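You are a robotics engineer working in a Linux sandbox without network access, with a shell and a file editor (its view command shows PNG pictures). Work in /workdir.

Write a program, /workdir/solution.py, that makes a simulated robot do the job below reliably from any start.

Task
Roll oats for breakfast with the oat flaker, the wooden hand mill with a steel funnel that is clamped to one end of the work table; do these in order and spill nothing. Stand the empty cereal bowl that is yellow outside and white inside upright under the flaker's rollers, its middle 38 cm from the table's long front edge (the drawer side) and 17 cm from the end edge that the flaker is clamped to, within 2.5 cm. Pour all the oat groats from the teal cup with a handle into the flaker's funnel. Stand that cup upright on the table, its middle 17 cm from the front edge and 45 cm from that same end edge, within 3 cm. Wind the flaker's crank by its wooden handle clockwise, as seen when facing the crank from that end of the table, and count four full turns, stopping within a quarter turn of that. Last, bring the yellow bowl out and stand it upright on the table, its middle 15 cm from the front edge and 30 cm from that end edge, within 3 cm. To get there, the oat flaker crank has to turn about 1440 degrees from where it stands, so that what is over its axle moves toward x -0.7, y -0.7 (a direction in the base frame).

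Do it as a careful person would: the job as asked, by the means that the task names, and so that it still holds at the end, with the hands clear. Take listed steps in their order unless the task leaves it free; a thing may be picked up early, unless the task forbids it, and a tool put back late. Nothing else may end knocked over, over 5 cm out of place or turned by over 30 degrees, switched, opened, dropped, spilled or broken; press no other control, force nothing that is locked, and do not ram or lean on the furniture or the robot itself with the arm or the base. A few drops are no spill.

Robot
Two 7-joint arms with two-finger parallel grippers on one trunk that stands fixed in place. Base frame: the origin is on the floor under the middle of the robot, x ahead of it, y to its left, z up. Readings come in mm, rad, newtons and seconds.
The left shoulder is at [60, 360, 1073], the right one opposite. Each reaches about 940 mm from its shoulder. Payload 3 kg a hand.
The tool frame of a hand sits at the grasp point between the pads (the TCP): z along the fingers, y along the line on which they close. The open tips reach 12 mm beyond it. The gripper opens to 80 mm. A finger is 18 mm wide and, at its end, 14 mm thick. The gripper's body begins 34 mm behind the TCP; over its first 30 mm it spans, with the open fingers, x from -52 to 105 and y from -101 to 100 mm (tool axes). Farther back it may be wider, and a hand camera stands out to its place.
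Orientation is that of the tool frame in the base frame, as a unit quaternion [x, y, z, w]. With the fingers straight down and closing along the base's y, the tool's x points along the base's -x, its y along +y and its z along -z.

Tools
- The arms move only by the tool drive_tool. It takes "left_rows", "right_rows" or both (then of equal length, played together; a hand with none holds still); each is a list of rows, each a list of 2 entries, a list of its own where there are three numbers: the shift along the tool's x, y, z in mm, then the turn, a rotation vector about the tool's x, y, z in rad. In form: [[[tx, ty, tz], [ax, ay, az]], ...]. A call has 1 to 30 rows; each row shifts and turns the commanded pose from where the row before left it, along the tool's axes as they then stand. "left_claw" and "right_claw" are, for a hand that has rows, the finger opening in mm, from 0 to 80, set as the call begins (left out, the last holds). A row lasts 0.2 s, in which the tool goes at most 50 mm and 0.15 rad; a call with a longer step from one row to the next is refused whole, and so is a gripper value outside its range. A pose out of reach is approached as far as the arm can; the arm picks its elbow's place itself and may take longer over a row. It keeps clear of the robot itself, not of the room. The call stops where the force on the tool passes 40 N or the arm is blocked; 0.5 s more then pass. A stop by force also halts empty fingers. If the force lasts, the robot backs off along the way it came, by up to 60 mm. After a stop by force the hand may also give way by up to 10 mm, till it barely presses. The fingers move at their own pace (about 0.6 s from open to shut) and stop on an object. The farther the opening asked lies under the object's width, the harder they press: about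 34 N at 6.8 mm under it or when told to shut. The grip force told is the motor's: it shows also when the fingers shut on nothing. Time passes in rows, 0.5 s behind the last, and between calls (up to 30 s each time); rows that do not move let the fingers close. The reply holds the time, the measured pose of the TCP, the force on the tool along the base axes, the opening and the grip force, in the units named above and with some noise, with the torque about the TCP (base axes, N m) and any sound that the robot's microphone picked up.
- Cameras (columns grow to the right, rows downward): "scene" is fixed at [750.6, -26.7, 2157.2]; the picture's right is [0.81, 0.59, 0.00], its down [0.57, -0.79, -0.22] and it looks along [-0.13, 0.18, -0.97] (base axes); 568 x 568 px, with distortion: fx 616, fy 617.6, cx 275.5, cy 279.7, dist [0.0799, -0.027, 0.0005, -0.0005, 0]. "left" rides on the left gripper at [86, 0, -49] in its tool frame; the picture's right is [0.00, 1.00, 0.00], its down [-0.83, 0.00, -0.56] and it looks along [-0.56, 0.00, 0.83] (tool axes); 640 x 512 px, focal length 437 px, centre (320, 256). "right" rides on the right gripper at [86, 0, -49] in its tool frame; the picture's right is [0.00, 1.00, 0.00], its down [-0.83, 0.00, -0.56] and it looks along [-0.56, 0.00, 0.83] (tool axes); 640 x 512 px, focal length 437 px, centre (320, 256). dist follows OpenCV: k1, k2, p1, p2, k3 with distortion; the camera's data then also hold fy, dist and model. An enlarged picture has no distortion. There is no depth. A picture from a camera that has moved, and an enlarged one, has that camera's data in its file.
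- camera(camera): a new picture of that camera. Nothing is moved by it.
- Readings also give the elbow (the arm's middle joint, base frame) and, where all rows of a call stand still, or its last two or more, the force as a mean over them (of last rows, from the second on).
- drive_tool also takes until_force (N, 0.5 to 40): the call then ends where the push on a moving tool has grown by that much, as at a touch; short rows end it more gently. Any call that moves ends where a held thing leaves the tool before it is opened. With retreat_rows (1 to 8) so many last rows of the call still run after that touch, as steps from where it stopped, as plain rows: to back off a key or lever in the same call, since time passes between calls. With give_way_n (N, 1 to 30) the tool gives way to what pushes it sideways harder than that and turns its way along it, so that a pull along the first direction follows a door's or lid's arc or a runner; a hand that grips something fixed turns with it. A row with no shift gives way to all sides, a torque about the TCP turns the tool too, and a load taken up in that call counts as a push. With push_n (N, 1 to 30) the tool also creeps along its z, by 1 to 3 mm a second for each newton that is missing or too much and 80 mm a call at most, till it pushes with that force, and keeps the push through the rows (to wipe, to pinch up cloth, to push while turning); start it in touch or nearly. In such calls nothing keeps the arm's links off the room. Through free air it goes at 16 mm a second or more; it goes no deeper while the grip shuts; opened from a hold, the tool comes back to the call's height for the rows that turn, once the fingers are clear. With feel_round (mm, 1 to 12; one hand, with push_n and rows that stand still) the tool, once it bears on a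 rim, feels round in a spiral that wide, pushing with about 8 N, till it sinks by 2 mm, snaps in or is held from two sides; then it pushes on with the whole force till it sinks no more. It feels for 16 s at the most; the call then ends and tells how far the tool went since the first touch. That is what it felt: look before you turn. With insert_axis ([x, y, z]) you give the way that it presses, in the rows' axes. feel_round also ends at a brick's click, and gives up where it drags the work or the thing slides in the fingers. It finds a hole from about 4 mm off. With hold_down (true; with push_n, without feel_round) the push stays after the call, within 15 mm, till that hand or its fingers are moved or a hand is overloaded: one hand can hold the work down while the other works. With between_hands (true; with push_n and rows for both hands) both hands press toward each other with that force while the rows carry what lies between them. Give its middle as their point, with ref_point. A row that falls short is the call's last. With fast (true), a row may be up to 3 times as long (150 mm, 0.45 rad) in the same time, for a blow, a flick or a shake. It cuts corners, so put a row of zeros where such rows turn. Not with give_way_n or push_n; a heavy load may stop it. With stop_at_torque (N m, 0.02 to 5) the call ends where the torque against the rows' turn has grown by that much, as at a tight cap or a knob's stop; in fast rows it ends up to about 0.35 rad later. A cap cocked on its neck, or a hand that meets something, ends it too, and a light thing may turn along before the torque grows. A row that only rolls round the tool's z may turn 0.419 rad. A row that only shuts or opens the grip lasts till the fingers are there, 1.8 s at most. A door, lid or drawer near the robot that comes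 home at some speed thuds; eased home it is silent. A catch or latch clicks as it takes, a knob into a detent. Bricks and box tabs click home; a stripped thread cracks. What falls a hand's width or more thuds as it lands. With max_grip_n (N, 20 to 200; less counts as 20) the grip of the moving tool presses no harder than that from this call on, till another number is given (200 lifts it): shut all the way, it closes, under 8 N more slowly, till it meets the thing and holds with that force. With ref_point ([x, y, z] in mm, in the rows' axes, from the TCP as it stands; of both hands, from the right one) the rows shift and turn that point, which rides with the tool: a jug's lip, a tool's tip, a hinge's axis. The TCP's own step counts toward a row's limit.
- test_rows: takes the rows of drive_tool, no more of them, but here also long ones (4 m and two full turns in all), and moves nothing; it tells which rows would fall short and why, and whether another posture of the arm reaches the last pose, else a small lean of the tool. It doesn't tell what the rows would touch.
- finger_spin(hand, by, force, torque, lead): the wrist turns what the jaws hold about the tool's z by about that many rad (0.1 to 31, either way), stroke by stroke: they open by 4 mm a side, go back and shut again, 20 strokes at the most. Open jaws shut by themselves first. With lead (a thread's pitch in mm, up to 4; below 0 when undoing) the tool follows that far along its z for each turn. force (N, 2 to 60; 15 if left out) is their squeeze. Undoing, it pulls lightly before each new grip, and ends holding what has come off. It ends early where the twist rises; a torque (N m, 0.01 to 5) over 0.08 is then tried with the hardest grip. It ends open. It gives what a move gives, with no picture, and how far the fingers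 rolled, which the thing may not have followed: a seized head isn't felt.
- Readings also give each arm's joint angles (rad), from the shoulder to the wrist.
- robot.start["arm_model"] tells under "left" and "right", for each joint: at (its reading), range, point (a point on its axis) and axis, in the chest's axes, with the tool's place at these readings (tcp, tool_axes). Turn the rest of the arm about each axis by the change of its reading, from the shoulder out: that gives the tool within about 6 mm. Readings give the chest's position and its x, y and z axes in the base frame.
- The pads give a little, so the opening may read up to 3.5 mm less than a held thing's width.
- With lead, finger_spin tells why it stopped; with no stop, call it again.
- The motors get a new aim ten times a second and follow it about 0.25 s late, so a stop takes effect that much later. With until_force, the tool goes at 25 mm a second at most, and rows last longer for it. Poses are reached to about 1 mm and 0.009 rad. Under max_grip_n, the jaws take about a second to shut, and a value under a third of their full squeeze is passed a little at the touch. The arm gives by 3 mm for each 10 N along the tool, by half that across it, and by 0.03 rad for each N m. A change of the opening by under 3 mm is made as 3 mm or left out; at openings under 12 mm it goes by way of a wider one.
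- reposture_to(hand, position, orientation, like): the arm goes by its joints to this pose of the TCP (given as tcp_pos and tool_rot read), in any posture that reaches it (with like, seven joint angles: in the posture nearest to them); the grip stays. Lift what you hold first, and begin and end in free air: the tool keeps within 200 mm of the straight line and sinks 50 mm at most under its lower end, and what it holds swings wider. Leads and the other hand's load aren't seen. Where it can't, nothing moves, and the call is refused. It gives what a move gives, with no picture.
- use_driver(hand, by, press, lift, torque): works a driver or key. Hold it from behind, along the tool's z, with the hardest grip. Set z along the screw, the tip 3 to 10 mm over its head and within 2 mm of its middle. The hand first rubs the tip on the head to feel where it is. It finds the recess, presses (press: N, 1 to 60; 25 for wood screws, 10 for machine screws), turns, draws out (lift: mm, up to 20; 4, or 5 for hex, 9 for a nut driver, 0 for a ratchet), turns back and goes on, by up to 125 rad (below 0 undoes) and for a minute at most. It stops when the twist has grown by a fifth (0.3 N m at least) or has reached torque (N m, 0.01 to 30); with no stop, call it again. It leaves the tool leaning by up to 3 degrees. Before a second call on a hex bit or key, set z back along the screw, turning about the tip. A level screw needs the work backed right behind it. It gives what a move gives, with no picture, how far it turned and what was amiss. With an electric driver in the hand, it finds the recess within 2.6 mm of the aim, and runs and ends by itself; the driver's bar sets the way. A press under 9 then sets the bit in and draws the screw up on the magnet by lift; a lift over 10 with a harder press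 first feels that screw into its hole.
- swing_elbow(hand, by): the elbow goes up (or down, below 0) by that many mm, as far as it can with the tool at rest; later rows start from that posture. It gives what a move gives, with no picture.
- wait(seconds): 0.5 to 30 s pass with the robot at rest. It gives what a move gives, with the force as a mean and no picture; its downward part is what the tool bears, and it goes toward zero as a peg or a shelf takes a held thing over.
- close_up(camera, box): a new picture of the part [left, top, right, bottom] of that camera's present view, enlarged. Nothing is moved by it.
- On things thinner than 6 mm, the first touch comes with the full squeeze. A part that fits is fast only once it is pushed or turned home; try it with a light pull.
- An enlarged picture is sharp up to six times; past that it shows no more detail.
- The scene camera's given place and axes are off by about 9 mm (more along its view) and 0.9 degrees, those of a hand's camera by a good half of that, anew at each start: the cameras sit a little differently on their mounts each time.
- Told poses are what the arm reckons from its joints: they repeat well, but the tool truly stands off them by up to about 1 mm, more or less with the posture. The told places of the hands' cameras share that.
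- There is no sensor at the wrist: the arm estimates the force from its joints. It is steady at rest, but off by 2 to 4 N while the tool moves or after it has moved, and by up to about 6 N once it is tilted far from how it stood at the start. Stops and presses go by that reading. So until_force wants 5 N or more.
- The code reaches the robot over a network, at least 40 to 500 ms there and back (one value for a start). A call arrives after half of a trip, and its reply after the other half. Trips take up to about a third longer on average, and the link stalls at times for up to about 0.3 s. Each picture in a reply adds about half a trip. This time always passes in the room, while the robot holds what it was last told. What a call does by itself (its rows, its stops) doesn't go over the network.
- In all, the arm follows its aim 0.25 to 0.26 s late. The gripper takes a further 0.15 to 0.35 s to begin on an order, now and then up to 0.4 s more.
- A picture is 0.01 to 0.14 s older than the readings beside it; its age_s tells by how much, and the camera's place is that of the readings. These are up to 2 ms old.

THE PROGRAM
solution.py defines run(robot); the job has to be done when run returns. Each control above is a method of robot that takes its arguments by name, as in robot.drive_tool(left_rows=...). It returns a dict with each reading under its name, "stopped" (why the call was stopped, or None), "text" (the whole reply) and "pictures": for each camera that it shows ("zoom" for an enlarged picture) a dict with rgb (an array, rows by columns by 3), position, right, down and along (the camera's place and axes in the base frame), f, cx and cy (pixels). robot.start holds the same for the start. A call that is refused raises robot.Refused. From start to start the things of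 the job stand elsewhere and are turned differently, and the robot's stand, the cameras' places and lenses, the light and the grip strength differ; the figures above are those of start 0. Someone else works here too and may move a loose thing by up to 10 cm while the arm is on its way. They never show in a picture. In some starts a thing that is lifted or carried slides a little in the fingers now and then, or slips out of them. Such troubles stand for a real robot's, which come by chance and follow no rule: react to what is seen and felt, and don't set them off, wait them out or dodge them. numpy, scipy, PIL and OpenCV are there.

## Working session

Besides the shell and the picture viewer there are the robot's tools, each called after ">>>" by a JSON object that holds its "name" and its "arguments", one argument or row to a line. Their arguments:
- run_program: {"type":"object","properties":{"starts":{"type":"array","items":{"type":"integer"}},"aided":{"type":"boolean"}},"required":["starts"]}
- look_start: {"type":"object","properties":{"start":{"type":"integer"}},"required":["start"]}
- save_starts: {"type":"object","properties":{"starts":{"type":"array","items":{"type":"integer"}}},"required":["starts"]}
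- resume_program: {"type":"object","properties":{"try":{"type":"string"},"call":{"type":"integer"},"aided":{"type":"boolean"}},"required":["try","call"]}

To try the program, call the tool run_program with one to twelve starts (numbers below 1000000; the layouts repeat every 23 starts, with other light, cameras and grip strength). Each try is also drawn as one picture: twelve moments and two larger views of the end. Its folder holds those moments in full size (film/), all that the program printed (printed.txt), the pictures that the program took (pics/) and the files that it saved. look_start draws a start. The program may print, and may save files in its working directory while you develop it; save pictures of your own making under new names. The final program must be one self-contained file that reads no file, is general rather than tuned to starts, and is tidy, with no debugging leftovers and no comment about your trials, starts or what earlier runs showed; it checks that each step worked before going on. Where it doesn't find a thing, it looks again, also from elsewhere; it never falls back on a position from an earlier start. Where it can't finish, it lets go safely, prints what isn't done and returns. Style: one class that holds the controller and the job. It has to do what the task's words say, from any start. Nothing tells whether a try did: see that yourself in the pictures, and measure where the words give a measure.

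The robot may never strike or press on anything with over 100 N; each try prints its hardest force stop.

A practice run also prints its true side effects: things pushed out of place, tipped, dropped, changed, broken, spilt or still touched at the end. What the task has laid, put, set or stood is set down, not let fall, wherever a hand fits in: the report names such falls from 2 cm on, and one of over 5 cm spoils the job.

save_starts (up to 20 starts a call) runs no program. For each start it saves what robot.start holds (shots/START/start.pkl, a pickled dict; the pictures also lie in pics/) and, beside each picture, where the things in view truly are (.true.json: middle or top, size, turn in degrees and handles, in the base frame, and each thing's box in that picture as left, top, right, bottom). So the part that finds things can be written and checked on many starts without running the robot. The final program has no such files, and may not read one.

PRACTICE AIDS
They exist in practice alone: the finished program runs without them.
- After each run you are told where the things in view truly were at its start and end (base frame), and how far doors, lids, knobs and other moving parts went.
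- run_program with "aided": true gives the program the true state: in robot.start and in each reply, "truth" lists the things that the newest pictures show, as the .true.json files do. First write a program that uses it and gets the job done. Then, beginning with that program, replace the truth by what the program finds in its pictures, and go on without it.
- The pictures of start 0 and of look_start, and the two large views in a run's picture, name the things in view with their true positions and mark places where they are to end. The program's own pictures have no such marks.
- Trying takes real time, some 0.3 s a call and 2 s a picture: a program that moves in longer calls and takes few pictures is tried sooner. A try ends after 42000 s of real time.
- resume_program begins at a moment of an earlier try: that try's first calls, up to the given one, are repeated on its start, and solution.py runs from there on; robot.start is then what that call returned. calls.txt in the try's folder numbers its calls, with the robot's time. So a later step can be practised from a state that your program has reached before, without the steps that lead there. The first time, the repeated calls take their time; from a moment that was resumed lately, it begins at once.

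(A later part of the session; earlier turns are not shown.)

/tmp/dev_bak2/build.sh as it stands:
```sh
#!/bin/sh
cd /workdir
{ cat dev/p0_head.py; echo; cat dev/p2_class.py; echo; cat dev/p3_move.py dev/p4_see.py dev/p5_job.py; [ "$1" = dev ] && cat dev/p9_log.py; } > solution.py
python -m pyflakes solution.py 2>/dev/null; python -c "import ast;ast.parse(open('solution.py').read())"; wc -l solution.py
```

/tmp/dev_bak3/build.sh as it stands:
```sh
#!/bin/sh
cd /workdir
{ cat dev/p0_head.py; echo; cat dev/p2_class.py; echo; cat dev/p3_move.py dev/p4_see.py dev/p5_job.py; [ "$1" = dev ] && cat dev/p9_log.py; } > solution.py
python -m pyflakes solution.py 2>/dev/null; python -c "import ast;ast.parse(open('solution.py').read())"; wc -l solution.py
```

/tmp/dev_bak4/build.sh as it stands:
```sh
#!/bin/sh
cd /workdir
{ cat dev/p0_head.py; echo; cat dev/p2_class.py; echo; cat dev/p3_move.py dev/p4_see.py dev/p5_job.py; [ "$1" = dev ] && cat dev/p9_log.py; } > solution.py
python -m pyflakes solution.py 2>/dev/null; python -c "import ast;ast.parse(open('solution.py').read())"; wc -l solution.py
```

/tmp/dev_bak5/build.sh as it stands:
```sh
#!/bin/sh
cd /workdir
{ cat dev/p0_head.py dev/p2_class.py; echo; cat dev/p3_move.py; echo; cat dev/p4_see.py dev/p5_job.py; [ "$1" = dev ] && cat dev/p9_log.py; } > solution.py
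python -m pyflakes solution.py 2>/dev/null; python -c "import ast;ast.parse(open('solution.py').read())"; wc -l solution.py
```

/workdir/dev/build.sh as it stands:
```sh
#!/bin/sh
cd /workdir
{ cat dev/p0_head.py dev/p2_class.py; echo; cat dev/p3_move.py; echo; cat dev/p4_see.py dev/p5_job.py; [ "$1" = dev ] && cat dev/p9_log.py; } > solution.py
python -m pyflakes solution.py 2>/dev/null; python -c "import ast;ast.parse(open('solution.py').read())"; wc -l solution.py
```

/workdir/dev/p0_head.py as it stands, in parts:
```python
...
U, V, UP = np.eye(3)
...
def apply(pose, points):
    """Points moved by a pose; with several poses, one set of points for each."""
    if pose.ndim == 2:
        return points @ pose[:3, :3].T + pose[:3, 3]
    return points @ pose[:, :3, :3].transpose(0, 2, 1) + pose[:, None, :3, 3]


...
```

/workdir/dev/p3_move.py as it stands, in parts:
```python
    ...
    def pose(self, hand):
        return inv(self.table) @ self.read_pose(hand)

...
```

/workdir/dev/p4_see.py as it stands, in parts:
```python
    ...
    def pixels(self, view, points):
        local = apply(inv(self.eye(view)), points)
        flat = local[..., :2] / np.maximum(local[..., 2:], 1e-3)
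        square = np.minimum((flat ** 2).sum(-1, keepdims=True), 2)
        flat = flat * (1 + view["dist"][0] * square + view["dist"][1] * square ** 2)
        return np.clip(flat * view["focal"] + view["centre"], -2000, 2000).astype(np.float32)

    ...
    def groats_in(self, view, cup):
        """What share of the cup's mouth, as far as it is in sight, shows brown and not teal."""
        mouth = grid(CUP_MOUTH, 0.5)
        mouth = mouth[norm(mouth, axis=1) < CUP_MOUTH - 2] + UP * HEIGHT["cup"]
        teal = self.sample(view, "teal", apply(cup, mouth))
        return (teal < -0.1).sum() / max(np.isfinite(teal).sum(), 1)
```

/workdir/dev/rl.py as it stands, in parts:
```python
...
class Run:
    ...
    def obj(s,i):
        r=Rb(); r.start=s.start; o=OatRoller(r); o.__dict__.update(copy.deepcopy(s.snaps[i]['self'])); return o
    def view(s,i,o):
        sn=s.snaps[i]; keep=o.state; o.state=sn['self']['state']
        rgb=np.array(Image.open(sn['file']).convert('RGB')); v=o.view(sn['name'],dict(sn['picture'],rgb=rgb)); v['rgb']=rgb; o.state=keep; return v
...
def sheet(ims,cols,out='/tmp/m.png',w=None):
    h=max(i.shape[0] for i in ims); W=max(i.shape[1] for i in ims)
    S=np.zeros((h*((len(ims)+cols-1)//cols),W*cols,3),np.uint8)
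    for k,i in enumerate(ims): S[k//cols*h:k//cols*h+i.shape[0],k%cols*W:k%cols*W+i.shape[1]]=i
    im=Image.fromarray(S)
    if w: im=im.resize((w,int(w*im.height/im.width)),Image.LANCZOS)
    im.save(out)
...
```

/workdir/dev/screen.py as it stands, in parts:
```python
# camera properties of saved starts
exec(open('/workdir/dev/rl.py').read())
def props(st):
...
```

>>> {"name": "save_starts", "arguments": {
  "starts": [2100,2101,2102,2103,2104,2105,2106,2107,2108,2109,2110,2111,2112,2113,2114,2115,2116,2117,2118,2119]
}}

```text
shots/2100: start.pkl, pics/000_scene.true.json, pics/000_right.true.json, pics/000_left.true.json
shots/2101: start.pkl, pics/000_scene.true.json, pics/000_right.true.json, pics/000_left.true.json
shots/2102: start.pkl, pics/000_scene.true.json, pics/000_right.true.json, pics/000_left.true.json
shots/2103: start.pkl, pics/000_scene.true.json, pics/000_right.true.json, pics/000_left.true.json
shots/2104: start.pkl, pics/000_scene.true.json, pics/000_right.true.json, pics/000_left.true.json
shots/2105: start.pkl, pics/000_scene.true.json, pics/000_right.true.json, pics/000_left.true.json
shots/2106: start.pkl, pics/000_scene.true.json, pics/000_right.true.json, pics/000_left.true.json
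shots/2107: start.pkl, pics/000_scene.true.json, pics/000_right.true.json, pics/000_left.true.json
shots/2108: start.pkl, pics/000_scene.true.json, pics/000_right.true.json, pics/000_left.true.json
shots/2109: start.pkl, pics/000_scene.true.json, pics/000_right.true.json, pics/000_left.true.json
shots/2110: start.pkl, pics/000_scene.true.json, pics/000_right.true.json, pics/000_left.true.json
shots/2111: start.pkl, pics/000_scene.true.json, pics/000_right.true.json, pics/000_left.true.json
shots/2112: start.pkl, pics/000_scene.true.json, pics/000_right.true.json, pics/000_left.true.json
shots/2113: start.pkl, pics/000_scene.true.json, pics/000_right.true.json, pics/000_left.true.json
shots/2114: start.pkl, pics/000_scene.true.json, pics/000_right.true.json, pics/000_left.true.json
shots/2115: start.pkl, pics/000_scene.true.json, pics/000_right.true.json, pics/000_left.true.json
shots/2116: start.pkl, pics/000_scene.true.json, pics/000_right.true.json, pics/000_left.true.json
shots/2117: start.pkl, pics/000_scene.true.json, pics/000_right.true.json, pics/000_left.true.json
shots/2118: start.pkl, pics/000_scene.true.json, pics/000_right.true.json, pics/000_left.true.json
shots/2119: start.pkl, pics/000_scene.true.json, pics/000_right.true.json, pics/000_left.true.json
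```

>>> {"name": "save_starts", "arguments": {
  "starts": [2120,2121,2122,2123,2124,2125,2126,2127,2128,2129,2130,2131,2132,2133,2134,2135,2136,2137,2138,2139]
}}

```text
shots/2120: start.pkl, pics/000_scene.true.json, pics/000_right.true.json, pics/000_left.true.json
shots/2121: start.pkl, pics/000_scene.true.json, pics/000_right.true.json, pics/000_left.true.json
shots/2122: start.pkl, pics/000_scene.true.json, pics/000_right.true.json, pics/000_left.true.json
shots/2123: start.pkl, pics/000_scene.true.json, pics/000_right.true.json, pics/000_left.true.json
shots/2124: start.pkl, pics/000_scene.true.json, pics/000_right.true.json, pics/000_left.true.json
shots/2125: start.pkl, pics/000_scene.true.json, pics/000_right.true.json, pics/000_left.true.json
shots/2126: start.pkl, pics/000_scene.true.json, pics/000_right.true.json, pics/000_left.true.json
shots/2127: start.pkl, pics/000_scene.true.json, pics/000_right.true.json, pics/000_left.true.json
shots/2128: start.pkl, pics/000_scene.true.json, pics/000_right.true.json, pics/000_left.true.json
shots/2129: start.pkl, pics/000_scene.true.json, pics/000_right.true.json, pics/000_left.true.json
shots/2130: start.pkl, pics/000_scene.true.json, pics/000_right.true.json, pics/000_left.true.json
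shots/2131: start.pkl, pics/000_scene.true.json, pics/000_right.true.json, pics/000_left.true.json
shots/2132: start.pkl, pics/000_scene.true.json, pics/000_right.true.json, pics/000_left.true.json
shots/2133: start.pkl, pics/000_scene.true.json, pics/000_right.true.json, pics/000_left.true.json
shots/2134: start.pkl, pics/000_scene.true.json, pics/000_right.true.json, pics/000_left.true.json
shots/2135: start.pkl, pics/000_scene.true.json, pics/000_right.true.json, pics/000_left.true.json
shots/2136: start.pkl, pics/000_scene.true.json, pics/000_right.true.json, pics/000_left.true.json
shots/2137: start.pkl, pics/000_scene.true.json, pics/000_right.true.json, pics/000_left.true.json
shots/2138: start.pkl, pics/000_scene.true.json, pics/000_right.true.json, pics/000_left.true.json
shots/2139: start.pkl, pics/000_scene.true.json, pics/000_right.true.json, pics/000_left.true.json
```

>>> {"name": "save_starts", "arguments": {
  "starts": [2140,2141,2142,2143,2144,2145,2146,2147,2148,2149,2150,2151,2152,2153,2154,2155,2156,2157,2158,2159]
}}

```text
shots/2140: start.pkl, pics/000_scene.true.json, pics/000_right.true.json, pics/000_left.true.json
shots/2141: start.pkl, pics/000_scene.true.json, pics/000_right.true.json, pics/000_left.true.json
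shots/2142: start.pkl, pics/000_scene.true.json, pics/000_right.true.json, pics/000_left.true.json
shots/2143: start.pkl, pics/000_scene.true.json, pics/000_right.true.json, pics/000_left.true.json
shots/2144: start.pkl, pics/000_scene.true.json, pics/000_right.true.json, pics/000_left.true.json
shots/2145: start.pkl, pics/000_scene.true.json, pics/000_right.true.json, pics/000_left.true.json
shots/2146: start.pkl, pics/000_scene.true.json, pics/000_right.true.json, pics/000_left.true.json
shots/2147: start.pkl, pics/000_scene.true.json, pics/000_right.true.json, pics/000_left.true.json
shots/2148: start.pkl, pics/000_scene.true.json, pics/000_right.true.json, pics/000_left.true.json
shots/2149: start.pkl, pics/000_scene.true.json, pics/000_right.true.json, pics/000_left.true.json
shots/2150: start.pkl, pics/000_scene.true.json, pics/000_right.true.json, pics/000_left.true.json
shots/2151: start.pkl, pics/000_scene.true.json, pics/000_right.true.json, pics/000_left.true.json
shots/2152: start.pkl, pics/000_scene.true.json, pics/000_right.true.json, pics/000_left.true.json
shots/2153: start.pkl, pics/000_scene.true.json, pics/000_right.true.json, pics/000_left.true.json
shots/2154: start.pkl, pics/000_scene.true.json, pics/000_right.true.json, pics/000_left.true.json
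shots/2155: start.pkl, pics/000_scene.true.json, pics/000_right.true.json, pics/000_left.true.json
shots/2156: start.pkl, pics/000_scene.true.json, pics/000_right.true.json, pics/000_left.true.json
shots/2157: start.pkl, pics/000_scene.true.json, pics/000_right.true.json, pics/000_left.true.json
shots/2158: start.pkl, pics/000_scene.true.json, pics/000_right.true.json, pics/000_left.true.json
shots/2159: start.pkl, pics/000_scene.true.json, pics/000_right.true.json, pics/000_left.true.json
```

```bash
cd /workdir; OMP_NUM_THREADS=1 python dev/screen.py
```

```text
scene light  mean 4.96 sd 0.09 low 30:4.70 2083:4.73 2041:4.74 high 2005:5.19 2006:5.16 2015:5.15
scene clip   mean 0.01 sd 0.02 low 5:0.00 13:0.00 22:0.00 high 2144:0.12 2005:0.09 15:0.06
scene rb     mean 0.46 sd 0.07 low 3:0.27 19:0.28 36:0.30 high 2008:0.72 24:0.64 29:0.64
scene g      mean 0.10 sd 0.03 low 21:0.02 2154:0.02 2114:0.03 high 30:0.18 3:0.17 2061:0.17
scene noise  mean -0.47 sd 0.39 low 2083:-1.15 2153:-1.12 2148:-1.11 high 11:0.24 2037:0.24 2127:0.24
scene sharp  mean 0.95 sd 0.06 low 21:0.82 2096:0.82 2139:0.83 high 2121:1.09 14:1.06 2091:1.06
right light  mean 4.95 sd 0.09 low 2012:4.70 2156:4.71 2042:4.72 high 2029:5.16 2102:5.16 2131:5.14
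right clip   mean 0.01 sd 0.01 low 5:0.00 10:0.00 9:0.00 high 2131:0.05 2102:0.04 2140:0.04
right rb     mean 0.56 sd 0.07 low 2048:0.33 2058:0.36 2093:0.40 high 2064:1.02 2155:0.71 10:0.70
right g      mean 0.15 sd 0.03 low 2148:0.06 2130:0.08 2097:0.08 high 26:0.22 2008:0.21 2063:0.21
right noise  mean -0.38 sd 0.38 low 2007:-1.09 9:-1.09 2115:-1.04 high 2106:0.31 2070:0.31 2061:0.30
right sharp  mean 0.91 sd 0.12 low 2038:0.64 2063:0.64 2111:0.65 high 2016:1.15 2152:1.15 2015:1.13
right x      mean 0.93 sd 4.26 low 2128:-16.00 2149:-11.20 2148:-9.60 high 38:24.00 2132:11.20 2020:11.20
right y      mean -1.50 sd 4.18 low 38:-16.00 2006:-11.20 2013:-11.20 high 2128:25.60 2093:6.40 2101:6.40
right z      mean -1.76 sd 6.60 low 2140:-20.80 38:-19.20 2128:-17.60 high 2119:14.40 2118:12.80 6:12.80
right padq   mean 0.94 sd 0.08 low 2153:0.40 2128:0.57 2009:0.69 high 2156:1.00 2092:1.00 2125:1.00
left light   mean 4.98 sd 0.09 low 2049:4.62 2034:4.77 2017:4.78 high 14:5.21 2011:5.21 2146:5.19
left clip    mean 0.01 sd 0.01 low 25:0.00 28:0.00 19:0.00 high 2011:0.07 2146:0.06 14:0.05
left rb      mean 0.44 sd 0.06 low 2010:0.26 2087:0.31 2108:0.31 high 2021:0.73 2064:0.58 8:0.57
left g       mean 0.10 sd 0.03 low 2016:0.02 17:0.03 2150:0.04 high 2061:0.18 2111:0.17 10:0.16
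left noise   mean -0.46 sd 0.41 low 2154:-1.19 2027:-1.18 2013:-1.14 high 34:0.20 19:0.19 13:0.19
left sharp   mean 0.89 sd 0.11 low 37:0.65 2007:0.65 24:0.66 high 2150:1.17 3:1.15 0:1.14
left x       mean 0.11 sd 3.51 low 35:-14.40 2071:-8.00 2132:-8.00 high 2113:20.80 23:9.60 18:6.40
left y       mean -0.66 sd 3.38 low 35:-19.20 2009:-9.60 2052:-9.60 high 2064:6.40 2003:6.40 2079:6.40
left z       mean -0.25 sd 5.86 low 2113:-16.00 2110:-14.40 3:-12.80 high 2011:12.80 2033:12.80 2109:11.20
left padq    mean 0.97 sd 0.07 low 35:0.60 2113:0.63 2102:0.73 high 2159:1.00 2158:1.00 2157:1.00
f            mean 645.49 sd 68.65 low 2149:455.50 4:461.30 2028:463.00 high 2152:766.50 2094:766.50 2046:766.50
```

```bash
cd /workdir && sh dev/build.sh dev && grep -n "def survey" -A16 solution.py | head -24
```

```text
1534 solution.py
1046:    def survey(self):
1047-        """Find the flaker and the table's edges, and with them the errors of the cameras' places.
1048-        A doubtful fit is tried again; as poor pictures may be the cause, less is asked each time."""
1049-        first = self.view("scene", self.robot.start["pictures"]["scene"])
1050-        for attempt, view in enumerate(chain([first], self.glances(self.flaker))):
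1051-            guess = self.table
1052-            for place in [place for score, place in self.find_funnel(view, self.flaker, 480) if score > 0.4]:
1053-                self.table = guess @ shift(place - self.flaker)
1054-                views = [self.find_pads(hand) for hand in HANDS]
1055-                if self.survey_from_near(views) > max(GOOD_FIT - 0.06 * attempt, POOR_FIT):
1056-                    return
1057-                self.shun(views[2:])
1058-                self.rest()
1059-                self.table, self.flaker = guess, FLAKER_SEAT.copy()
1060-                self.mounts = dict.fromkeys(self.mounts, np.eye(4))
1061-        raise RuntimeError("the flaker and the table's edges are not to be made out")
1062-
1063:    def survey_from_near(self, views):
1064-        """Add looks at what may be the flaker and at the table's corner. Returns how well all fits."""
1065-        self.rest("right")
1066-        views += self.look_at("left", self.flaker + UP * FUNNEL_TOP, 320, (66, 78, 90))
1067-        found = self.find_funnel(views[-1], self.flaker, 100)
1068-        if not found or found[0][0] < 0.5:
1069-            return 0
```

>>> {"name": "run_program", "arguments": {
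  "starts": [216,2064,2008,2021,2144,2111,2083,2153,2128,2113,2149,2048],
  "aided": true
}}

```text
start 216: the program ran to its end; ended at 497 s after 239 calls; force stops 0; side effects: none; picture: runs/037_start216/film.png
truly, at the start (base frame, mm): cereal bowl middle [377.0, -23.0, 930.0], turned -135.0 degrees; work table top [1188.0, -438.0, 900.0], turned -45.0 degrees; groat scoop middle [587.0, -70.0, 935.0], turned -135.0 degrees; oat flaker hopper middle [573.0, 177.0, 1171.0], turned -135.0 degrees; oat flaker crank middle [475.0, 273.0, 1014.0], turned to 0.0 degrees (shut 0.0, open 360.0)
truly, at the end (base frame, mm): cereal bowl middle [548.0, -154.0, 930.0], turned 167.0 degrees; work table top [1188.0, -438.0, 900.0], turned -45.0 degrees; groat scoop middle [681.0, -236.0, 935.0], turned -104.0 degrees; oat flaker hopper middle [573.0, 177.0, 1171.0], turned -135.0 degrees; oat flaker crank middle [476.0, 274.0, 1014.0], turned to 1441.1 degrees (shut 0.0, open 360.0)
truly, parts that move: oat flaker crank turns from 0 (shut) to 360 (open) degrees: 0 at the start, 0 to 1441.1 on the way, 1441.1 at the end; left work table drawer slides from 0 (shut) to 429 (open) mm: 0 at the start, 0 to 0 on the way, 0 at the end
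Done: the oats are rolled, and the cup and the bowl stand at their places.

start 2064: the program ran to its end; ended at 576 s after 276 calls; force stops 0; side effects: none; picture: runs/037_start2064/film.png
truly, at the start (base frame, mm): cereal bowl middle [506.0, -127.0, 930.0], turned 131.0 degrees; work table top [1188.0, -438.0, 900.0], turned -45.0 degrees; groat scoop middle [611.0, -232.0, 935.0], turned -135.0 degrees; oat flaker hopper middle [573.0, 177.0, 1171.0], turned -135.0 degrees; oat flaker crank middle [475.0, 273.0, 1014.0], turned to 0.0 degrees (shut 0.0, open 360.0)
truly, at the end (base frame, mm): cereal bowl middle [552.0, -157.0, 930.0], turned 135.0 degrees; groat scoop middle [674.0, -234.0, 935.0], turned -107.0 degrees; oat flaker hopper middle [573.0, 177.0, 1171.0], turned -135.0 degrees; oat flaker crank middle [474.0, 272.0, 1014.0], turned to 1439.0 degrees (shut 0.0, open 360.0)
truly, parts that move: oat flaker crank turns from 0 (shut) to 360 (open) degrees: 0 at the start, -0.1 to 1439 on the way, 1439 at the end; left work table drawer slides from 0 (shut) to 429 (open) mm: 0 at the start, 0 to 0 on the way, 0 at the end
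Done: the oats are rolled, and the cup and the bowl stand at their places.

start 2008: the program ran to its end; ended at 449 s after 240 calls; force stops 0; side effects: none; picture: runs/037_start2008/film.png
truly, at the start (base frame, mm): cereal bowl middle [535.0, -119.0, 930.0], turned 131.0 degrees; work table top [1188.0, -438.0, 900.0], turned -45.0 degrees; groat scoop middle [771.0, -329.0, 935.0], turned -135.0 degrees; oat flaker hopper middle [573.0, 177.0, 1171.0], turned -135.0 degrees; oat flaker crank middle [475.0, 273.0, 1014.0], turned to 0.0 degrees (shut 0.0, open 360.0)
truly, at the end (base frame, mm): cereal bowl middle [552.0, -155.0, 930.0], turned 100.0 degrees; groat scoop middle [679.0, -237.0, 935.0], turned -126.0 degrees; oat flaker hopper middle [573.0, 177.0, 1171.0], turned -135.0 degrees; oat flaker crank middle [476.0, 274.0, 1014.0], turned to 1441.8 degrees (shut 0.0, open 360.0)
truly, parts that move: oat flaker crank turns from 0 (shut) to 360 (open) degrees: 0 at the start, 0 to 1441.8 on the way, 1441.8 at the end; left work table drawer slides from 0 (shut) to 429 (open) mm: 0 at the start, 0 to 0 on the way, 0 at the end
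Done: the oats are rolled, and the cup and the bowl stand at their places.

start 2021: the program ran to its end; ended at 667 s after 302 calls; force stops 0; side effects: none; picture: runs/037_start2021/film.png
truly, at the start (base frame, mm): cereal bowl middle [611.0, -58.0, 930.0], turned 139.0 degrees; work table top [1329.0, -368.0, 900.0], turned -45.0 degrees; groat scoop middle [835.0, -275.0, 935.0], turned -135.0 degrees; oat flaker hopper middle [714.0, 247.0, 1171.0], turned -135.0 degrees; oat flaker crank middle [616.0, 344.0, 1014.0], turned to 0.0 degrees (shut 0.0, open 360.0)
truly, at the end (base frame, mm): cereal bowl middle [760.0, 189.0, 930.0], turned 123.0 degrees; work table top [1329.0, -368.0, 900.0], turned -45.0 degrees; groat scoop middle [719.0, 236.0, 1203.0], turned 158.0 degrees; oat flaker hopper middle [714.0, 247.0, 1171.0], turned -135.0 degrees; oat flaker crank middle [616.0, 344.0, 1014.0], turned to 0.0 degrees (shut 0.0, open 360.0)
truly, parts that move: oat flaker crank turns from 0 (shut) to 360 (open) degrees: 0 at the start, 0 to 0 on the way, 0 at the end; left work table drawer slides from 0 (shut) to 429 (open) mm: 0 at the start, 0 to 0 on the way, 0 at the end
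Stopped: the cup could not be emptied into the funnel. Not done: pouring the groats into the funnel; standing the cup at its place; winding the crank; bringing the bowl out.

start 2144: the program ran to its end; ended at 545 s after 237 calls; force stops 0; side effects: none; picture: runs/037_start2144/film.png
truly, at the start (base frame, mm): cereal bowl middle [515.0, -126.0, 930.0], turned -24.0 degrees; work table top [1188.0, -509.0, 900.0], turned -45.0 degrees; groat scoop middle [685.0, -322.0, 935.0], turned -135.0 degrees; oat flaker hopper middle [573.0, 106.0, 1171.0], turned -135.0 degrees; oat flaker crank middle [475.0, 202.0, 1014.0], turned to 0.0 degrees (shut 0.0, open 360.0)
truly, at the end (base frame, mm): cereal bowl middle [551.0, -224.0, 930.0], turned -45.0 degrees; groat scoop middle [678.0, -307.0, 935.0], turned -129.0 degrees; oat flaker hopper middle [573.0, 106.0, 1171.0], turned -135.0 degrees; oat flaker crank middle [476.0, 203.0, 1014.0], turned to 1441.3 degrees (shut 0.0, open 360.0)
truly, parts that move: oat flaker crank turns from 0 (shut) to 360 (open) degrees: 0 at the start, 0 to 1441.3 on the way, 1441.3 at the end; left work table drawer slides from 0 (shut) to 429 (open) mm: 0 at the start, 0 to 0 on the way, 0 at the end
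Done: the oats are rolled, and the cup and the bowl stand at their places.

start 2111: the program ran to its end; ended at 565 s after 266 calls; force stops 0; side effects: none; picture: runs/037_start2111/film.png
truly, at the start (base frame, mm): cereal bowl middle [548.0, -8.0, 930.0], turned -59.0 degrees; work table top [1329.0, -367.0, 900.0], turned -45.0 degrees; groat scoop middle [716.0, -260.0, 935.0], turned -135.0 degrees; oat flaker hopper middle [714.0, 248.0, 1171.0], turned -135.0 degrees; oat flaker crank middle [616.0, 344.0, 1014.0], turned to 0.0 degrees (shut 0.0, open 360.0)
truly, at the end (base frame, mm): cereal bowl middle [694.0, -85.0, 930.0], turned -91.0 degrees; groat scoop middle [823.0, -180.0, 935.0], turned 154.0 degrees; oat flaker hopper middle [714.0, 248.0, 1171.0], turned -135.0 degrees; oat flaker crank middle [617.0, 344.0, 1014.0], turned to 1440.7 degrees (shut 0.0, open 360.0)
truly, parts that move: oat flaker crank turns from 0 (shut) to 360 (open) degrees: 0 at the start, 0 to 1440.7 on the way, 1440.7 at the end; left work table drawer slides from 0 (shut) to 429 (open) mm: 0 at the start, 0 to 0 on the way, 0 at the end; door lever turns from 0 (shut) to 40 (open) degrees: -0 at the start, -0 to -0 on the way, -0 at the end
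Done: the oats are rolled, and the cup and the bowl stand at their places.

start 2083: the program ran to its end; ended at 445 s after 239 calls; force stops 0; side effects: none; picture: runs/037_start2083/film.png
truly, at the start (base frame, mm): cereal bowl middle [502.0, -99.0, 930.0], turned 144.0 degrees; work table top [1188.0, -438.0, 900.0], turned -45.0 degrees; groat scoop middle [703.0, -408.0, 935.0], turned -135.0 degrees; oat flaker hopper middle [573.0, 177.0, 1171.0], turned -135.0 degrees; oat flaker crank middle [475.0, 273.0, 1014.0], turned to 0.0 degrees (shut 0.0, open 360.0)
truly, at the end (base frame, mm): cereal bowl middle [552.0, -156.0, 930.0], turned 109.0 degrees; work table top [1188.0, -438.0, 900.0], turned -45.0 degrees; groat scoop middle [680.0, -235.0, 935.0], turned -104.0 degrees; oat flaker hopper middle [573.0, 177.0, 1171.0], turned -135.0 degrees; oat flaker crank middle [475.0, 273.0, 1014.0], turned to 1440.0 degrees (shut 0.0, open 360.0)
truly, parts that move: oat flaker crank turns from 0 (shut) to 360 (open) degrees: 0 at the start, 0 to 1440 on the way, 1440 at the end; left work table drawer slides from 0 (shut) to 429 (open) mm: 0 at the start, 0 to 0 on the way, 0 at the end
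Done: the oats are rolled, and the cup and the bowl stand at their places.

start 2153: the program ran to its end; ended at 556 s after 263 calls; force stops 0; side effects: none; picture: runs/037_start2153/film.png
truly, at the start (base frame, mm): cereal bowl middle [655.0, 109.0, 930.0], turned 153.0 degrees; work table top [1329.0, -297.0, 900.0], turned -45.0 degrees; groat scoop middle [794.0, 17.0, 935.0], turned -135.0 degrees; oat flaker hopper middle [714.0, 318.0, 1171.0], turned -135.0 degrees; oat flaker crank middle [616.0, 415.0, 1014.0], turned to 0.0 degrees (shut 0.0, open 360.0)
truly, at the end (base frame, mm): cereal bowl middle [694.0, -15.0, 930.0], turned 147.0 degrees; work table top [1329.0, -297.0, 900.0], turned -45.0 degrees; groat scoop middle [818.0, -110.0, 935.0], turned 154.0 degrees; oat flaker hopper middle [714.0, 318.0, 1171.0], turned -135.0 degrees; oat flaker crank middle [616.0, 415.0, 1014.0], turned to 1440.3 degrees (shut 0.0, open 360.0)
truly, parts that move: oat flaker crank turns from 0 (shut) to 360 (open) degrees: 0 at the start, 0 to 1440.3 on the way, 1440.3 at the end; left work table drawer slides from 0 (shut) to 429 (open) mm: 0 at the start, 0 to 0 on the way, 0 at the end
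Done: the oats are rolled, and the cup and the bowl stand at their places.

start 2128: the program ran to its end; ended at 522 s after 244 calls; force stops 0; side effects: none; picture: runs/037_start2128/film.png
truly, at the start (base frame, mm): cereal bowl middle [562.0, -78.0, 930.0], turned 46.0 degrees; work table top [1329.0, -438.0, 900.0], turned -45.0 degrees; groat scoop middle [672.0, -280.0, 935.0], turned -135.0 degrees; oat flaker hopper middle [714.0, 177.0, 1171.0], turned -135.0 degrees; oat flaker crank middle [616.0, 273.0, 1014.0], turned to 0.0 degrees (shut 0.0, open 360.0)
truly, at the end (base frame, mm): cereal bowl middle [691.0, -153.0, 930.0], turned 78.0 degrees; work table top [1329.0, -438.0, 900.0], turned -45.0 degrees; groat scoop middle [825.0, -240.0, 935.0], turned -146.0 degrees; oat flaker hopper middle [714.0, 177.0, 1171.0], turned -135.0 degrees; oat flaker crank middle [617.0, 274.0, 1014.0], turned to 1441.6 degrees (shut 0.0, open 360.0)
truly, parts that move: oat flaker crank turns from 0 (shut) to 360 (open) degrees: 0 at the start, 0 to 1441.6 on the way, 1441.6 at the end; left work table drawer slides from 0 (shut) to 429 (open) mm: 0 at the start, 0 to 0 on the way, 0 at the end
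Done: the oats are rolled, and the cup and the bowl stand at their places.

start 2113: the program ran to its end; ended at 562 s after 261 calls; force stops 0; side effects: none; picture: runs/037_start2113/film.png
truly, at the start (base frame, mm): cereal bowl middle [611.0, -58.0, 930.0], turned 139.0 degrees; work table top [1329.0, -368.0, 900.0], turned -45.0 degrees; groat scoop middle [835.0, -275.0, 935.0], turned -135.0 degrees; oat flaker hopper middle [714.0, 247.0, 1171.0], turned -135.0 degrees; oat flaker crank middle [616.0, 344.0, 1014.0], turned to 0.0 degrees (shut 0.0, open 360.0)
truly, at the end (base frame, mm): cereal bowl middle [688.0, -79.0, 930.0], turned 123.0 degrees; work table top [1329.0, -368.0, 900.0], turned -45.0 degrees; groat scoop middle [824.0, -182.0, 935.0], turned 151.0 degrees; oat flaker hopper middle [714.0, 247.0, 1171.0], turned -135.0 degrees; oat flaker crank middle [617.0, 345.0, 1014.0], turned to 1441.2 degrees (shut 0.0, open 360.0)
truly, parts that move: oat flaker crank turns from 0 (shut) to 360 (open) degrees: 0 at the start, 0 to 1441.2 on the way, 1441.2 at the end; left work table drawer slides from 0 (shut) to 429 (open) mm: 0 at the start, 0 to 0 on the way, 0 at the end
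Done: the oats are rolled, and the cup and the bowl stand at their places.

start 2149: the program ran to its end; ended at 580 s after 281 calls; force stops 0; side effects: none; picture: runs/037_start2149/film.png
truly, at the start (base frame, mm): cereal bowl middle [610.0, -143.0, 930.0], turned -58.0 degrees; work table top [1400.0, -509.0, 900.0], turned -45.0 degrees; groat scoop middle [956.0, -377.0, 935.0], turned -135.0 degrees; oat flaker hopper middle [785.0, 106.0, 1171.0], turned -135.0 degrees; oat flaker crank middle [687.0, 202.0, 1014.0], turned to 0.0 degrees (shut 0.0, open 360.0)
truly, at the end (base frame, mm): cereal bowl middle [765.0, -224.0, 930.0], turned -90.0 degrees; work table top [1400.0, -509.0, 900.0], turned -45.0 degrees; groat scoop middle [898.0, -320.0, 935.0], turned 157.0 degrees; oat flaker hopper middle [785.0, 106.0, 1171.0], turned -135.0 degrees; oat flaker crank middle [687.0, 203.0, 1014.0], turned to 1440.3 degrees (shut 0.0, open 360.0)
truly, parts that move: oat flaker crank turns from 0 (shut) to 360 (open) degrees: 0 at the start, 0 to 1440.3 on the way, 1440.3 at the end; left work table drawer slides from 0 (shut) to 429 (open) mm: 0 at the start, 0 to 0 on the way, 0 at the end
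Done: the oats are rolled, and the cup and the bowl stand at their places.

start 2048: the program ran to its end; ended at 460 s after 239 calls; force stops 0; side effects: none; picture: runs/037_start2048/film.png
truly, at the start (base frame, mm): cereal bowl middle [422.0, -84.0, 930.0], turned 42.0 degrees; work table top [1188.0, -438.0, 900.0], turned -45.0 degrees; groat scoop middle [521.0, -164.0, 935.0], turned -135.0 degrees; oat flaker hopper middle [573.0, 177.0, 1171.0], turned -135.0 degrees; oat flaker crank middle [475.0, 273.0, 1014.0], turned to 0.0 degrees (shut 0.0, open 360.0)
truly, at the end (base frame, mm): cereal bowl middle [552.0, -155.0, 930.0], turned 45.0 degrees; groat scoop middle [679.0, -236.0, 935.0], turned -107.0 degrees; oat flaker hopper middle [573.0, 177.0, 1171.0], turned -135.0 degrees; oat flaker crank middle [476.0, 274.0, 1014.0], turned to 1441.0 degrees (shut 0.0, open 360.0)
truly, parts that move: oat flaker crank turns from 0 (shut) to 360 (open) degrees: 0 at the start, 0 to 1441 on the way, 1441 at the end; left work table drawer slides from 0 (shut) to 429 (open) mm: 0 at the start, 0 to 0 on the way, 0 at the end
Done: the oats are rolled, and the cup and the bowl stand at their places.
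```

View /workdir/runs/037_start2021/film.png

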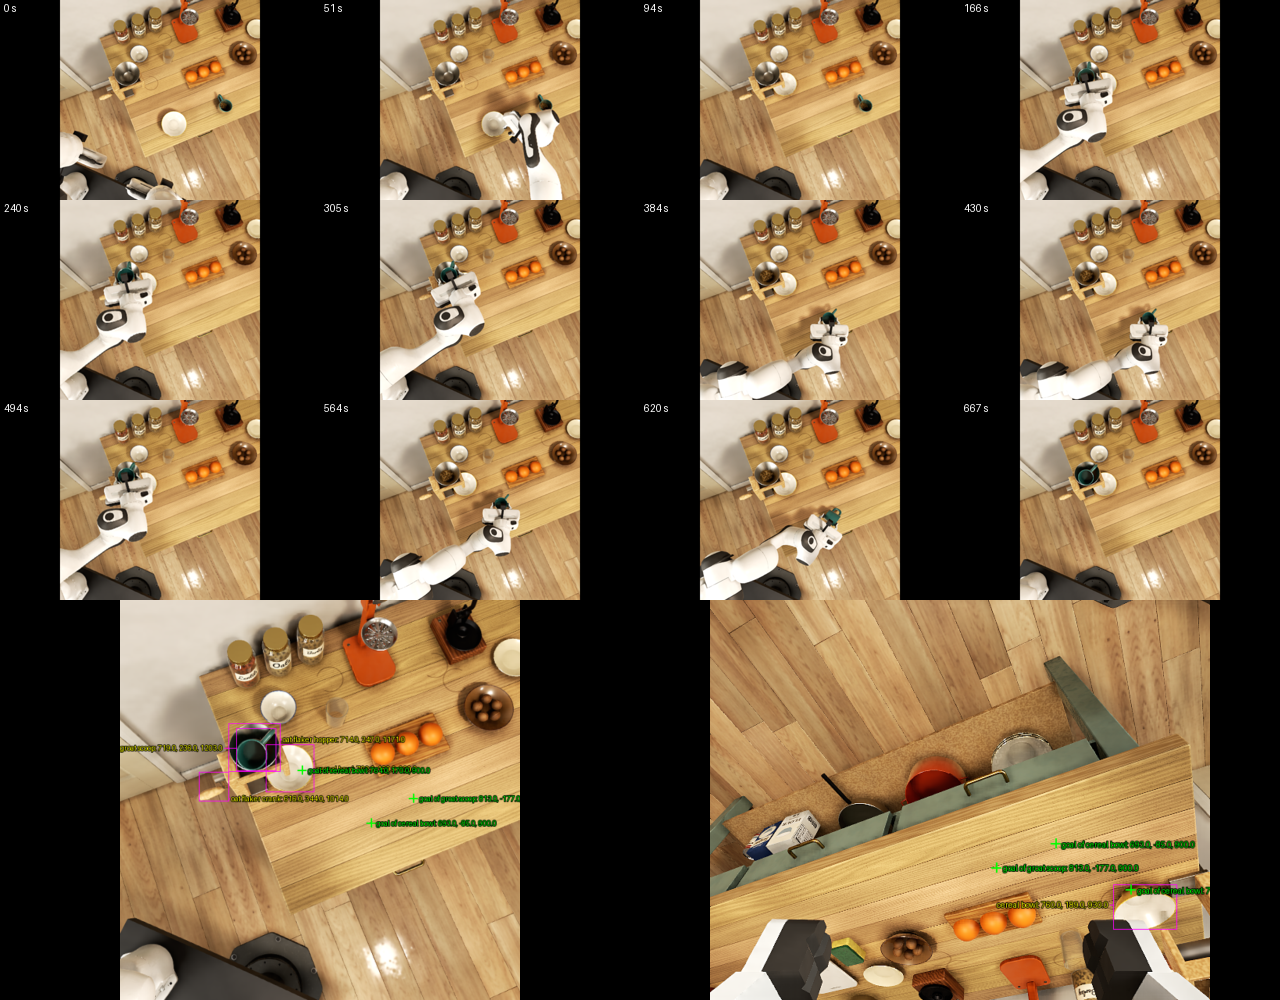

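```bash
cd /workdir; grep -v "sight scene" runs/037_start2021/dev.txt | cut -c1-170 | sed -n '8,95p'
```

```text
#20 t25 adjust 5 0.90 {('right', 'table'): (0.93, 155), ('right', 'hand'): (1.0, 48), ('left', 'table'): (0.92, 87), ('left', 'hand'): (0.98, 48), ('left', 'flaker'): (0.
#20 t25 adjust 5 0.58 {('right', 'table'): (0.64, 137), ('right', 'hand'): (1.0, 48), ('left', 'table'): (0.58, 84), ('left', 'hand'): (1.0, 48), ('left', 'flaker'): (0.9
#22 t31 adjust 6 0.88 {('right', 'table'): (0.94, 155), ('right', 'hand'): (1.0, 48), ('left', 'table'): (0.94, 131), ('left', 'hand'): (0.99, 72), ('left', 'flaker'): (0
#24 t35 plan transfer ('right', 0.69, '(159.0,384.0,0.0 h-30 t0.0)') 10s
#28 t48 sight right bowl True 0.95 (223.0,108.0,0.0 h0 t0.0)  TRUE [223.1 111.5  30. ] h4 t0 ERR [ 0.8 -0.1 -0.6]
#30 t51 sight right bowl True 0.97 (222.5,107.5,0.0 h0 t0.0)  TRUE [223.1 111.5  30. ] h4 t0 ERR [ 0.3 -0.6 -0.6]
#32 t56 grasp right bowl True 6.0 41.9 [-2.6, 0.4, -0.5]
#34 t57 held bowl lifted w5.0 (222.2,106.2,32.1 h0 t0.8)  TRUE [216.7 110.8  51. ] h12 t4 ERR [ 6.2 -0.9 10.5]
#36 t61 held bowl carried w3.0 (158.5,384.3,34.6 h-30 t0.3)  TRUE [153.1 392.2  53. ] h-13 t5 ERR [ 5.5 -4.5 11. ]
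#36 t61 lower w3.0
   #37 t63.8 drive_tool stopped in row 10 (right hand): the force on the tool changed by as much as was asked; the commanded pose now lies on the row's line, as far along
#37 t64 move short lower right [-0.   0.3 32.3] [-1.9, 0.2, -4.5] w 3.0
   #38 t65.3 drive_tool stopped in row 4 (right hand): the force on the tool changed by as much as was asked; the commanded pose now lies on the row's line, as far along 
#38 t65 move short lower right [ 0.8  0.  30.2] [-2.7, 0.2, -3.8] w 3.0
   #39 t66.8 drive_tool stopped in row 4 (right hand): the force on the tool changed by as much as was asked; the commanded pose now lies on the row's line, as far along 
#39 t67 move short lower right [ 0.3  0.3 30.3] [-0.9, -0.6, -1.0] w 3.0
#39 t67 release z10.9 SLID
#42 t71 sight right bowl True 0.92 (154.8,388.2,0.0 h-30 t0.0)  TRUE [153.8 391.5  30. ] h-12 t0 ERR [ 1.2 -0.1 -0.6]
#46 t76 plan pour ('right', 12.4, '(445.0,161.3,0.0 h60 t0.0)') 2s
#46 t76 plan transfer ('right', 8.08, '(300.0,195.0,0.0 h60 t0.0)') 3s
#51 t100 sight right cup True 0.71 (532.5,90.5,0.0 h90 t0.0)  TRUE [534.9 116.5  35. ] h90 t0 ERR [-1.5  1.8 -0.4]
#53 t102 sight right cup True 0.93 (533.5,91.0,0.0 h90 t0.0)  TRUE [534.9 116.5  35. ] h90 t0 ERR [-0.5  2.3 -0.4]
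#55 t107 grasp right cup True 66.4 39.2 [-1.4, -2.5, -0.5]
#57 t108 held cup lifted w66.4 (533.3,91.2,35.2 h90 t0.0)  TRUE [534.2 117.2  70. ] h90 t0 ERR [-0.   1.8 -0.2]
#59 t112 held cup carried w66.4 (299.5,195.0,35.3 h60 t0.2)  TRUE [311.5 216.9  71. ] h60 t0 ERR [ 0.4  2.2 -1.1]
#59 t112 lower w66.4
   #60 t115.7 drive_tool stopped in row 15 (right hand): the force on the tool changed by as much as was asked; the commanded pose now lies on the row's line, as far alon
#60 t116 move short lower right [ 0.3  0.5 19.8] [-1.1, -0.3, -1.6] w 66.4
#60 t116 release z-0.2 
#63 t119 sight right cup True 0.79 (302.4,193.7,0.0 h64 t0.0)  TRUE [312.2 217.6  35. ] h60 t0 ERR [ 1.1  0.9 -0.4]
#66 t124 plan pour ('left', 5.36, '(440.6,166.6,0.0 h20 t0.0)') 7s
#71 t140 sight left cup True 0.86 (300.9,196.7,0.0 h62 t0.0)  TRUE [312.2 217.6  35. ] h60 t0 ERR [ 0.3  3.6 -0.4]
#73 t142 sight left cup True 0.97 (301.9,197.7,0.0 h62 t0.0)  TRUE [312.2 217.6  35. ] h60 t0 ERR [ 1.3  4.6 -0.4]
#75 t147 grasp left cup True 70.2 42.6 [3.4, -0.7, 0.9]
#78 t149 held cup lifted w70.2 (301.4,197.8,34.8 h62 t0.1)  TRUE [312.9 218.3  70. ] h60 t0 ERR [ 0.2  4.  -0.6]
#79 t149 slide 0.2 
#80 t149 held cup slide w70.2 (301.4,197.8,34.8 h62 t0.1)  TRUE [312.9 218.3  70. ] h60 t0 ERR [ 0.2  4.  -0.6]
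#84 t166 slide 0.2 
#85 t166 held cup slide w70.2 (71.4,352.5,328.8 h62 t0.1)  TRUE [ 81.7 371.7 364. ] h60 t0 ERR [ 1.   4.5 -0.6]
#92 t185 groats 0.097
#94 t190 slide 3.0 
#95 t190 held cup slide w69.5 (70.3,351.7,327.5 h62 t0.1)  TRUE [ 82.4 371.  366. ] h59 t2 ERR [-0.8  4.5 -3.9]
#102 t211 groats 0.097
#104 t216 slide 2.5 
#105 t216 held cup slide w69.5 (71.1,351.8,327.5 h62 t0.2)  TRUE [ 83.8 371.  366. ] h58 t2 ERR [-1.4  4.6 -3.9]
#112 t235 groats 0.092
#113 t240 tip_out False
#115 t246 held cup carried w68.8 (300.2,192.6,34.9 h60 t0.4)  TRUE [312.9 211.2  77. ] h57 t3 ERR [-0.6  5.4 -7.3]
#115 t246 lower w68.8
   #116 t250.1 drive_tool stopped in row 17 (left hand): the force on the tool changed by as much as was asked; the commanded pose now lies on the row's line, as far alon
#116 t250 move short lower left [ 0.2 -2.6 13.8] [2.1, -1.9, -0.2] w 68.8
#116 t250 release z-6.1 SLID
#119 t254 sight left cup True 0.99 (301.6,191.9,0.0 h58 t0.0)  TRUE [313.6 210.5  35. ] h56 t0 ERR [ 1.   5.  -0.4]
#123 t260 plan pour ('left', 4.34, '(440.0,170.0,0.0 h0 t0.0)') 8s
#124 t271 ROUTE drawn left [[-0.3, -0.6, 0.0, 1.7, 0.0, 2.0, -0.6], [-0.3, -0.6, 0.0, 1.7, 0.0, 2.0, -0.6], [1.0, 0.8, -0.1, 0.9, -0.9, 1.6, -1.1], [1.1, 1.2, -0.3, 0.8, 
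#128 t278 sight left cup True 1.00 (302.1,192.9,0.0 h60 t0.0)  TRUE [313.6 210.5  35. ] h56 t0 ERR [ 0.8  6.4 -0.4]
#130 t281 sight left cup True 1.00 (301.1,191.9,0.0 h58 t0.0)  TRUE [313.6 210.5  35. ] h56 t0 ERR [ 0.5  5.  -0.4]
#132 t286 grasp left cup True 67.8 41.6 [2.5, -0.8, 1.5]
#135 t287 held cup lifted w67.8 (300.9,192.2,34.4 h58 t0.2)  TRUE [313.6 211.9  70. ] h56 t0 ERR [ 0.3  4.  -1.1]
#136 t287 slide 0.2 
#137 t287 held cup slide w67.8 (300.9,192.2,34.4 h58 t0.2)  TRUE [313.6 211.9  70. ] h56 t0 ERR [ 0.3  4.  -1.1]
#141 t305 slide 0.5 
#142 t305 held cup slide w67.8 (83.9,352.0,329.8 h58 t0.2)  TRUE [ 96.5 371.  365. ] h56 t0 ERR [-0.   4.1 -0.7]
#149 t324 groats 0.113
#151 t329 slide 0.5 
#152 t329 held cup slide w67.8 (84.0,351.3,329.3 h58 t0.1)  TRUE [ 96.5 369.6 364. ] h56 t0 ERR [ 0.1  4.7 -0.1]
#159 t349 groats 0.114
#161 t354 slide 0.2 
#162 t354 held cup slide w67.7 (83.9,350.3,329.2 h58 t0.3)  TRUE [ 95.8 368.9 365. ] h56 t0 ERR [ 0.6  4.4 -1.1]
#169 t373 groats 0.113
#170 t378 tip_out False
#172 t384 held cup carried w67.7 (302.7,101.4,36.6 h30 t0.1)  TRUE [321.4 113.6  72. ] h28 t0 ERR [ 2.4  3.2 -0.7]
#172 t384 lower w67.7
   #173 t387.5 drive_tool stopped in row 15 (left hand): the force on the tool changed by as much as was asked; the commanded pose now lies on the row's line, as far alon
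#173 t388 move short lower left [ 2.8 -2.6 19.7] [2.6, -1.0, 2.1] w 67.7
#173 t388 release z-0.3 
#176 t391 sight left cup True 0.99 (303.3,102.9,0.0 h30 t0.0)  TRUE [322.1 114.3  35. ] h28 t0 ERR [ 2.4  4.1 -0.4]
#180 t399 plan pour ('left', 2.88, '(440.0,170.0,0.0 h0 t0.0)') 9s
#185 t417 sight left cup True 1.00 (303.3,103.4,0.0 h30 t0.0)  TRUE [322.1 114.3  35. ] h28 t0 ERR [ 2.4  4.6 -0.4]
#187 t420 sight left cup True 0.99 (300.8,102.4,0.0 h30 t0.0)  TRUE [322.1 114.3  35. ] h28 t0 ERR [-0.1  3.6 -0.4]
#189 t425 grasp left cup True 67.4 41.9 [2.9, -1.9, 2.1]
#192 t427 held cup lifted w67.4 (300.2,102.5,35.4 h30 t0.1)  TRUE [320. 115.  71.] h28 t0 ERR [ 1.4  3.  -1. ]
#193 t427 slide 0.5 
#194 t427 held cup slide w67.4 (300.2,102.5,35.4 h30 t0.1)  TRUE [320.7 114.3  71. ] h28 t0 ERR [ 0.7  3.8 -1. ]
#198 t445 slide 0.5 
#199 t445 held cup slide w67.4 (73.1,353.7,328.5 h45 t0.2)  TRUE [ 89.5 369.6 364. ] h43 t0 ERR [ 0.5  3.9 -0.9]
#206 t464 groats 0.122
#208 t469 slide 0.8 
```

```bash
cd /workdir && grep -v "sight scene" runs/037_start2021/dev.txt | cut -c1-190 | tail -22; cat > /tmp/a4.py <<'EOF'
exec(open('/workdir/dev/rl.py').read())
items=[]
for d in sorted(glob.glob('/workdir/runs/037_*'))+['/workdir/runs/022_start133']:
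    R=Run(d)
    idx=[i for i,s in enumerate(R.snaps) if s['by'][0] in('tip','tip_out') and s['name']!='scene'][:1]
    for i in idx:
        o=R.obj(i); v=R.view(i,o); hand,_,grip=o.held; cup=o.pose(hand)@grip
        c=o.pixels(v,apply(cup,UP*70+ring*31)); x0,y0=np.maximum(c.min(0).astype(int)-25,0); x1,y1=c.max(0).astype(int)+25
        rgb=v['rgb'].copy(); im=cv2.resize(rgb[y0:y1,x0:x1],(400,260))
        cv2.putText(im,'%s %.3f'%(d.split('start')[-1],o.groats_in(v,cup)),(5,18),0,.6,(255,0,0),2); items.append(im)
sheet(items,4)
EOF
python /tmp/a4.py
```

```text
#267 t592 plan pour ('left', 3.59, '(440.0,170.0,0.0 h0 t0.0)') 6s
#272 t608 sight left cup True 0.72 (300.5,89.0,0.0 h4 t0.0)  TRUE [338.4 117.9  25. ] h35 t85 ERR [-13.4 -23.5   9.6]
#274 t611 sight left cup True 0.62 (310.0,94.0,0.0 h-4 t0.0)  TRUE [338.4 117.9  25. ] h35 t85 ERR [ -3.9 -21.8   9.6]
#276 t616 grasp left cup True 69.1 41.8 [1.8, -1.6, 2.1]
#279 t618 held cup lifted w69.1 (309.4,94.2,33.9 h-4 t0.1)  TRUE [344.7 115.7  61. ] h28 t88 ERR [-10.8 -19.5   7.5]
#280 t618 slide 0.2 
#281 t618 held cup slide w69.1 (309.4,94.2,33.9 h-4 t0.1)  TRUE [344.7 115.7  61. ] h28 t88 ERR [-10.8 -19.5   7.5]
#285 t635 slide 1.0 
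#286 t635 held cup slide w69.1 (69.3,354.1,327.5 h41 t0.3)  TRUE [ 81.  395.1 354. ] h73 t88 ERR [  6.3 -22.3   8. ]
#288 t640 MOVE SHORT tip left [-2.9 -0.7  7.6] [-5.6, 1.8, 11.3] w 68.5
#289 t644 MOVE SHORT tip left [ 3.1  0.9 -7. ] [0.8, -2.0, -0.9] w 68.4
#290 t644 slide 5.5 SLID
#291 t644 held cup slide w68.4 (72.4,354.6,321.0 h41 t0.4)  TRUE [ 87.3 401.4 363. ] h72 t86 ERR [  3.  -28.1  -7.5]
#293 t649 MOVE SHORT tip left [-2.3 -0.   4.8] [-5.7, 0.1, 10.8] w 68.3
#294 t653 MOVE SHORT tip left [ 2.1  0.1 -4.6] [0.4, 0.2, -0.3] w 68.3
#295 t653 slide 6.2 SLID
#296 t653 held cup slide w68.3 (74.2,354.2,316.3 h41 t0.9)  TRUE [ 90.2 401.4 362. ] h71 t85 ERR [  2.1 -28.2 -11.4]
   #298 t657.6 drive_tool stopped in row 17 (left hand): the held thing left the tool; the commanded pose is now the measured one
#298 t658 MOVE SHORT tip left [ 0.1  0.6 -1.2] [0.0, -2.2, 1.4] w 57.0
#299 t662 tip_out False
#299 t662 LOST cup (72.5,348.8,374.6 h77 t110.7)
#302 t667 end 2298s real
```

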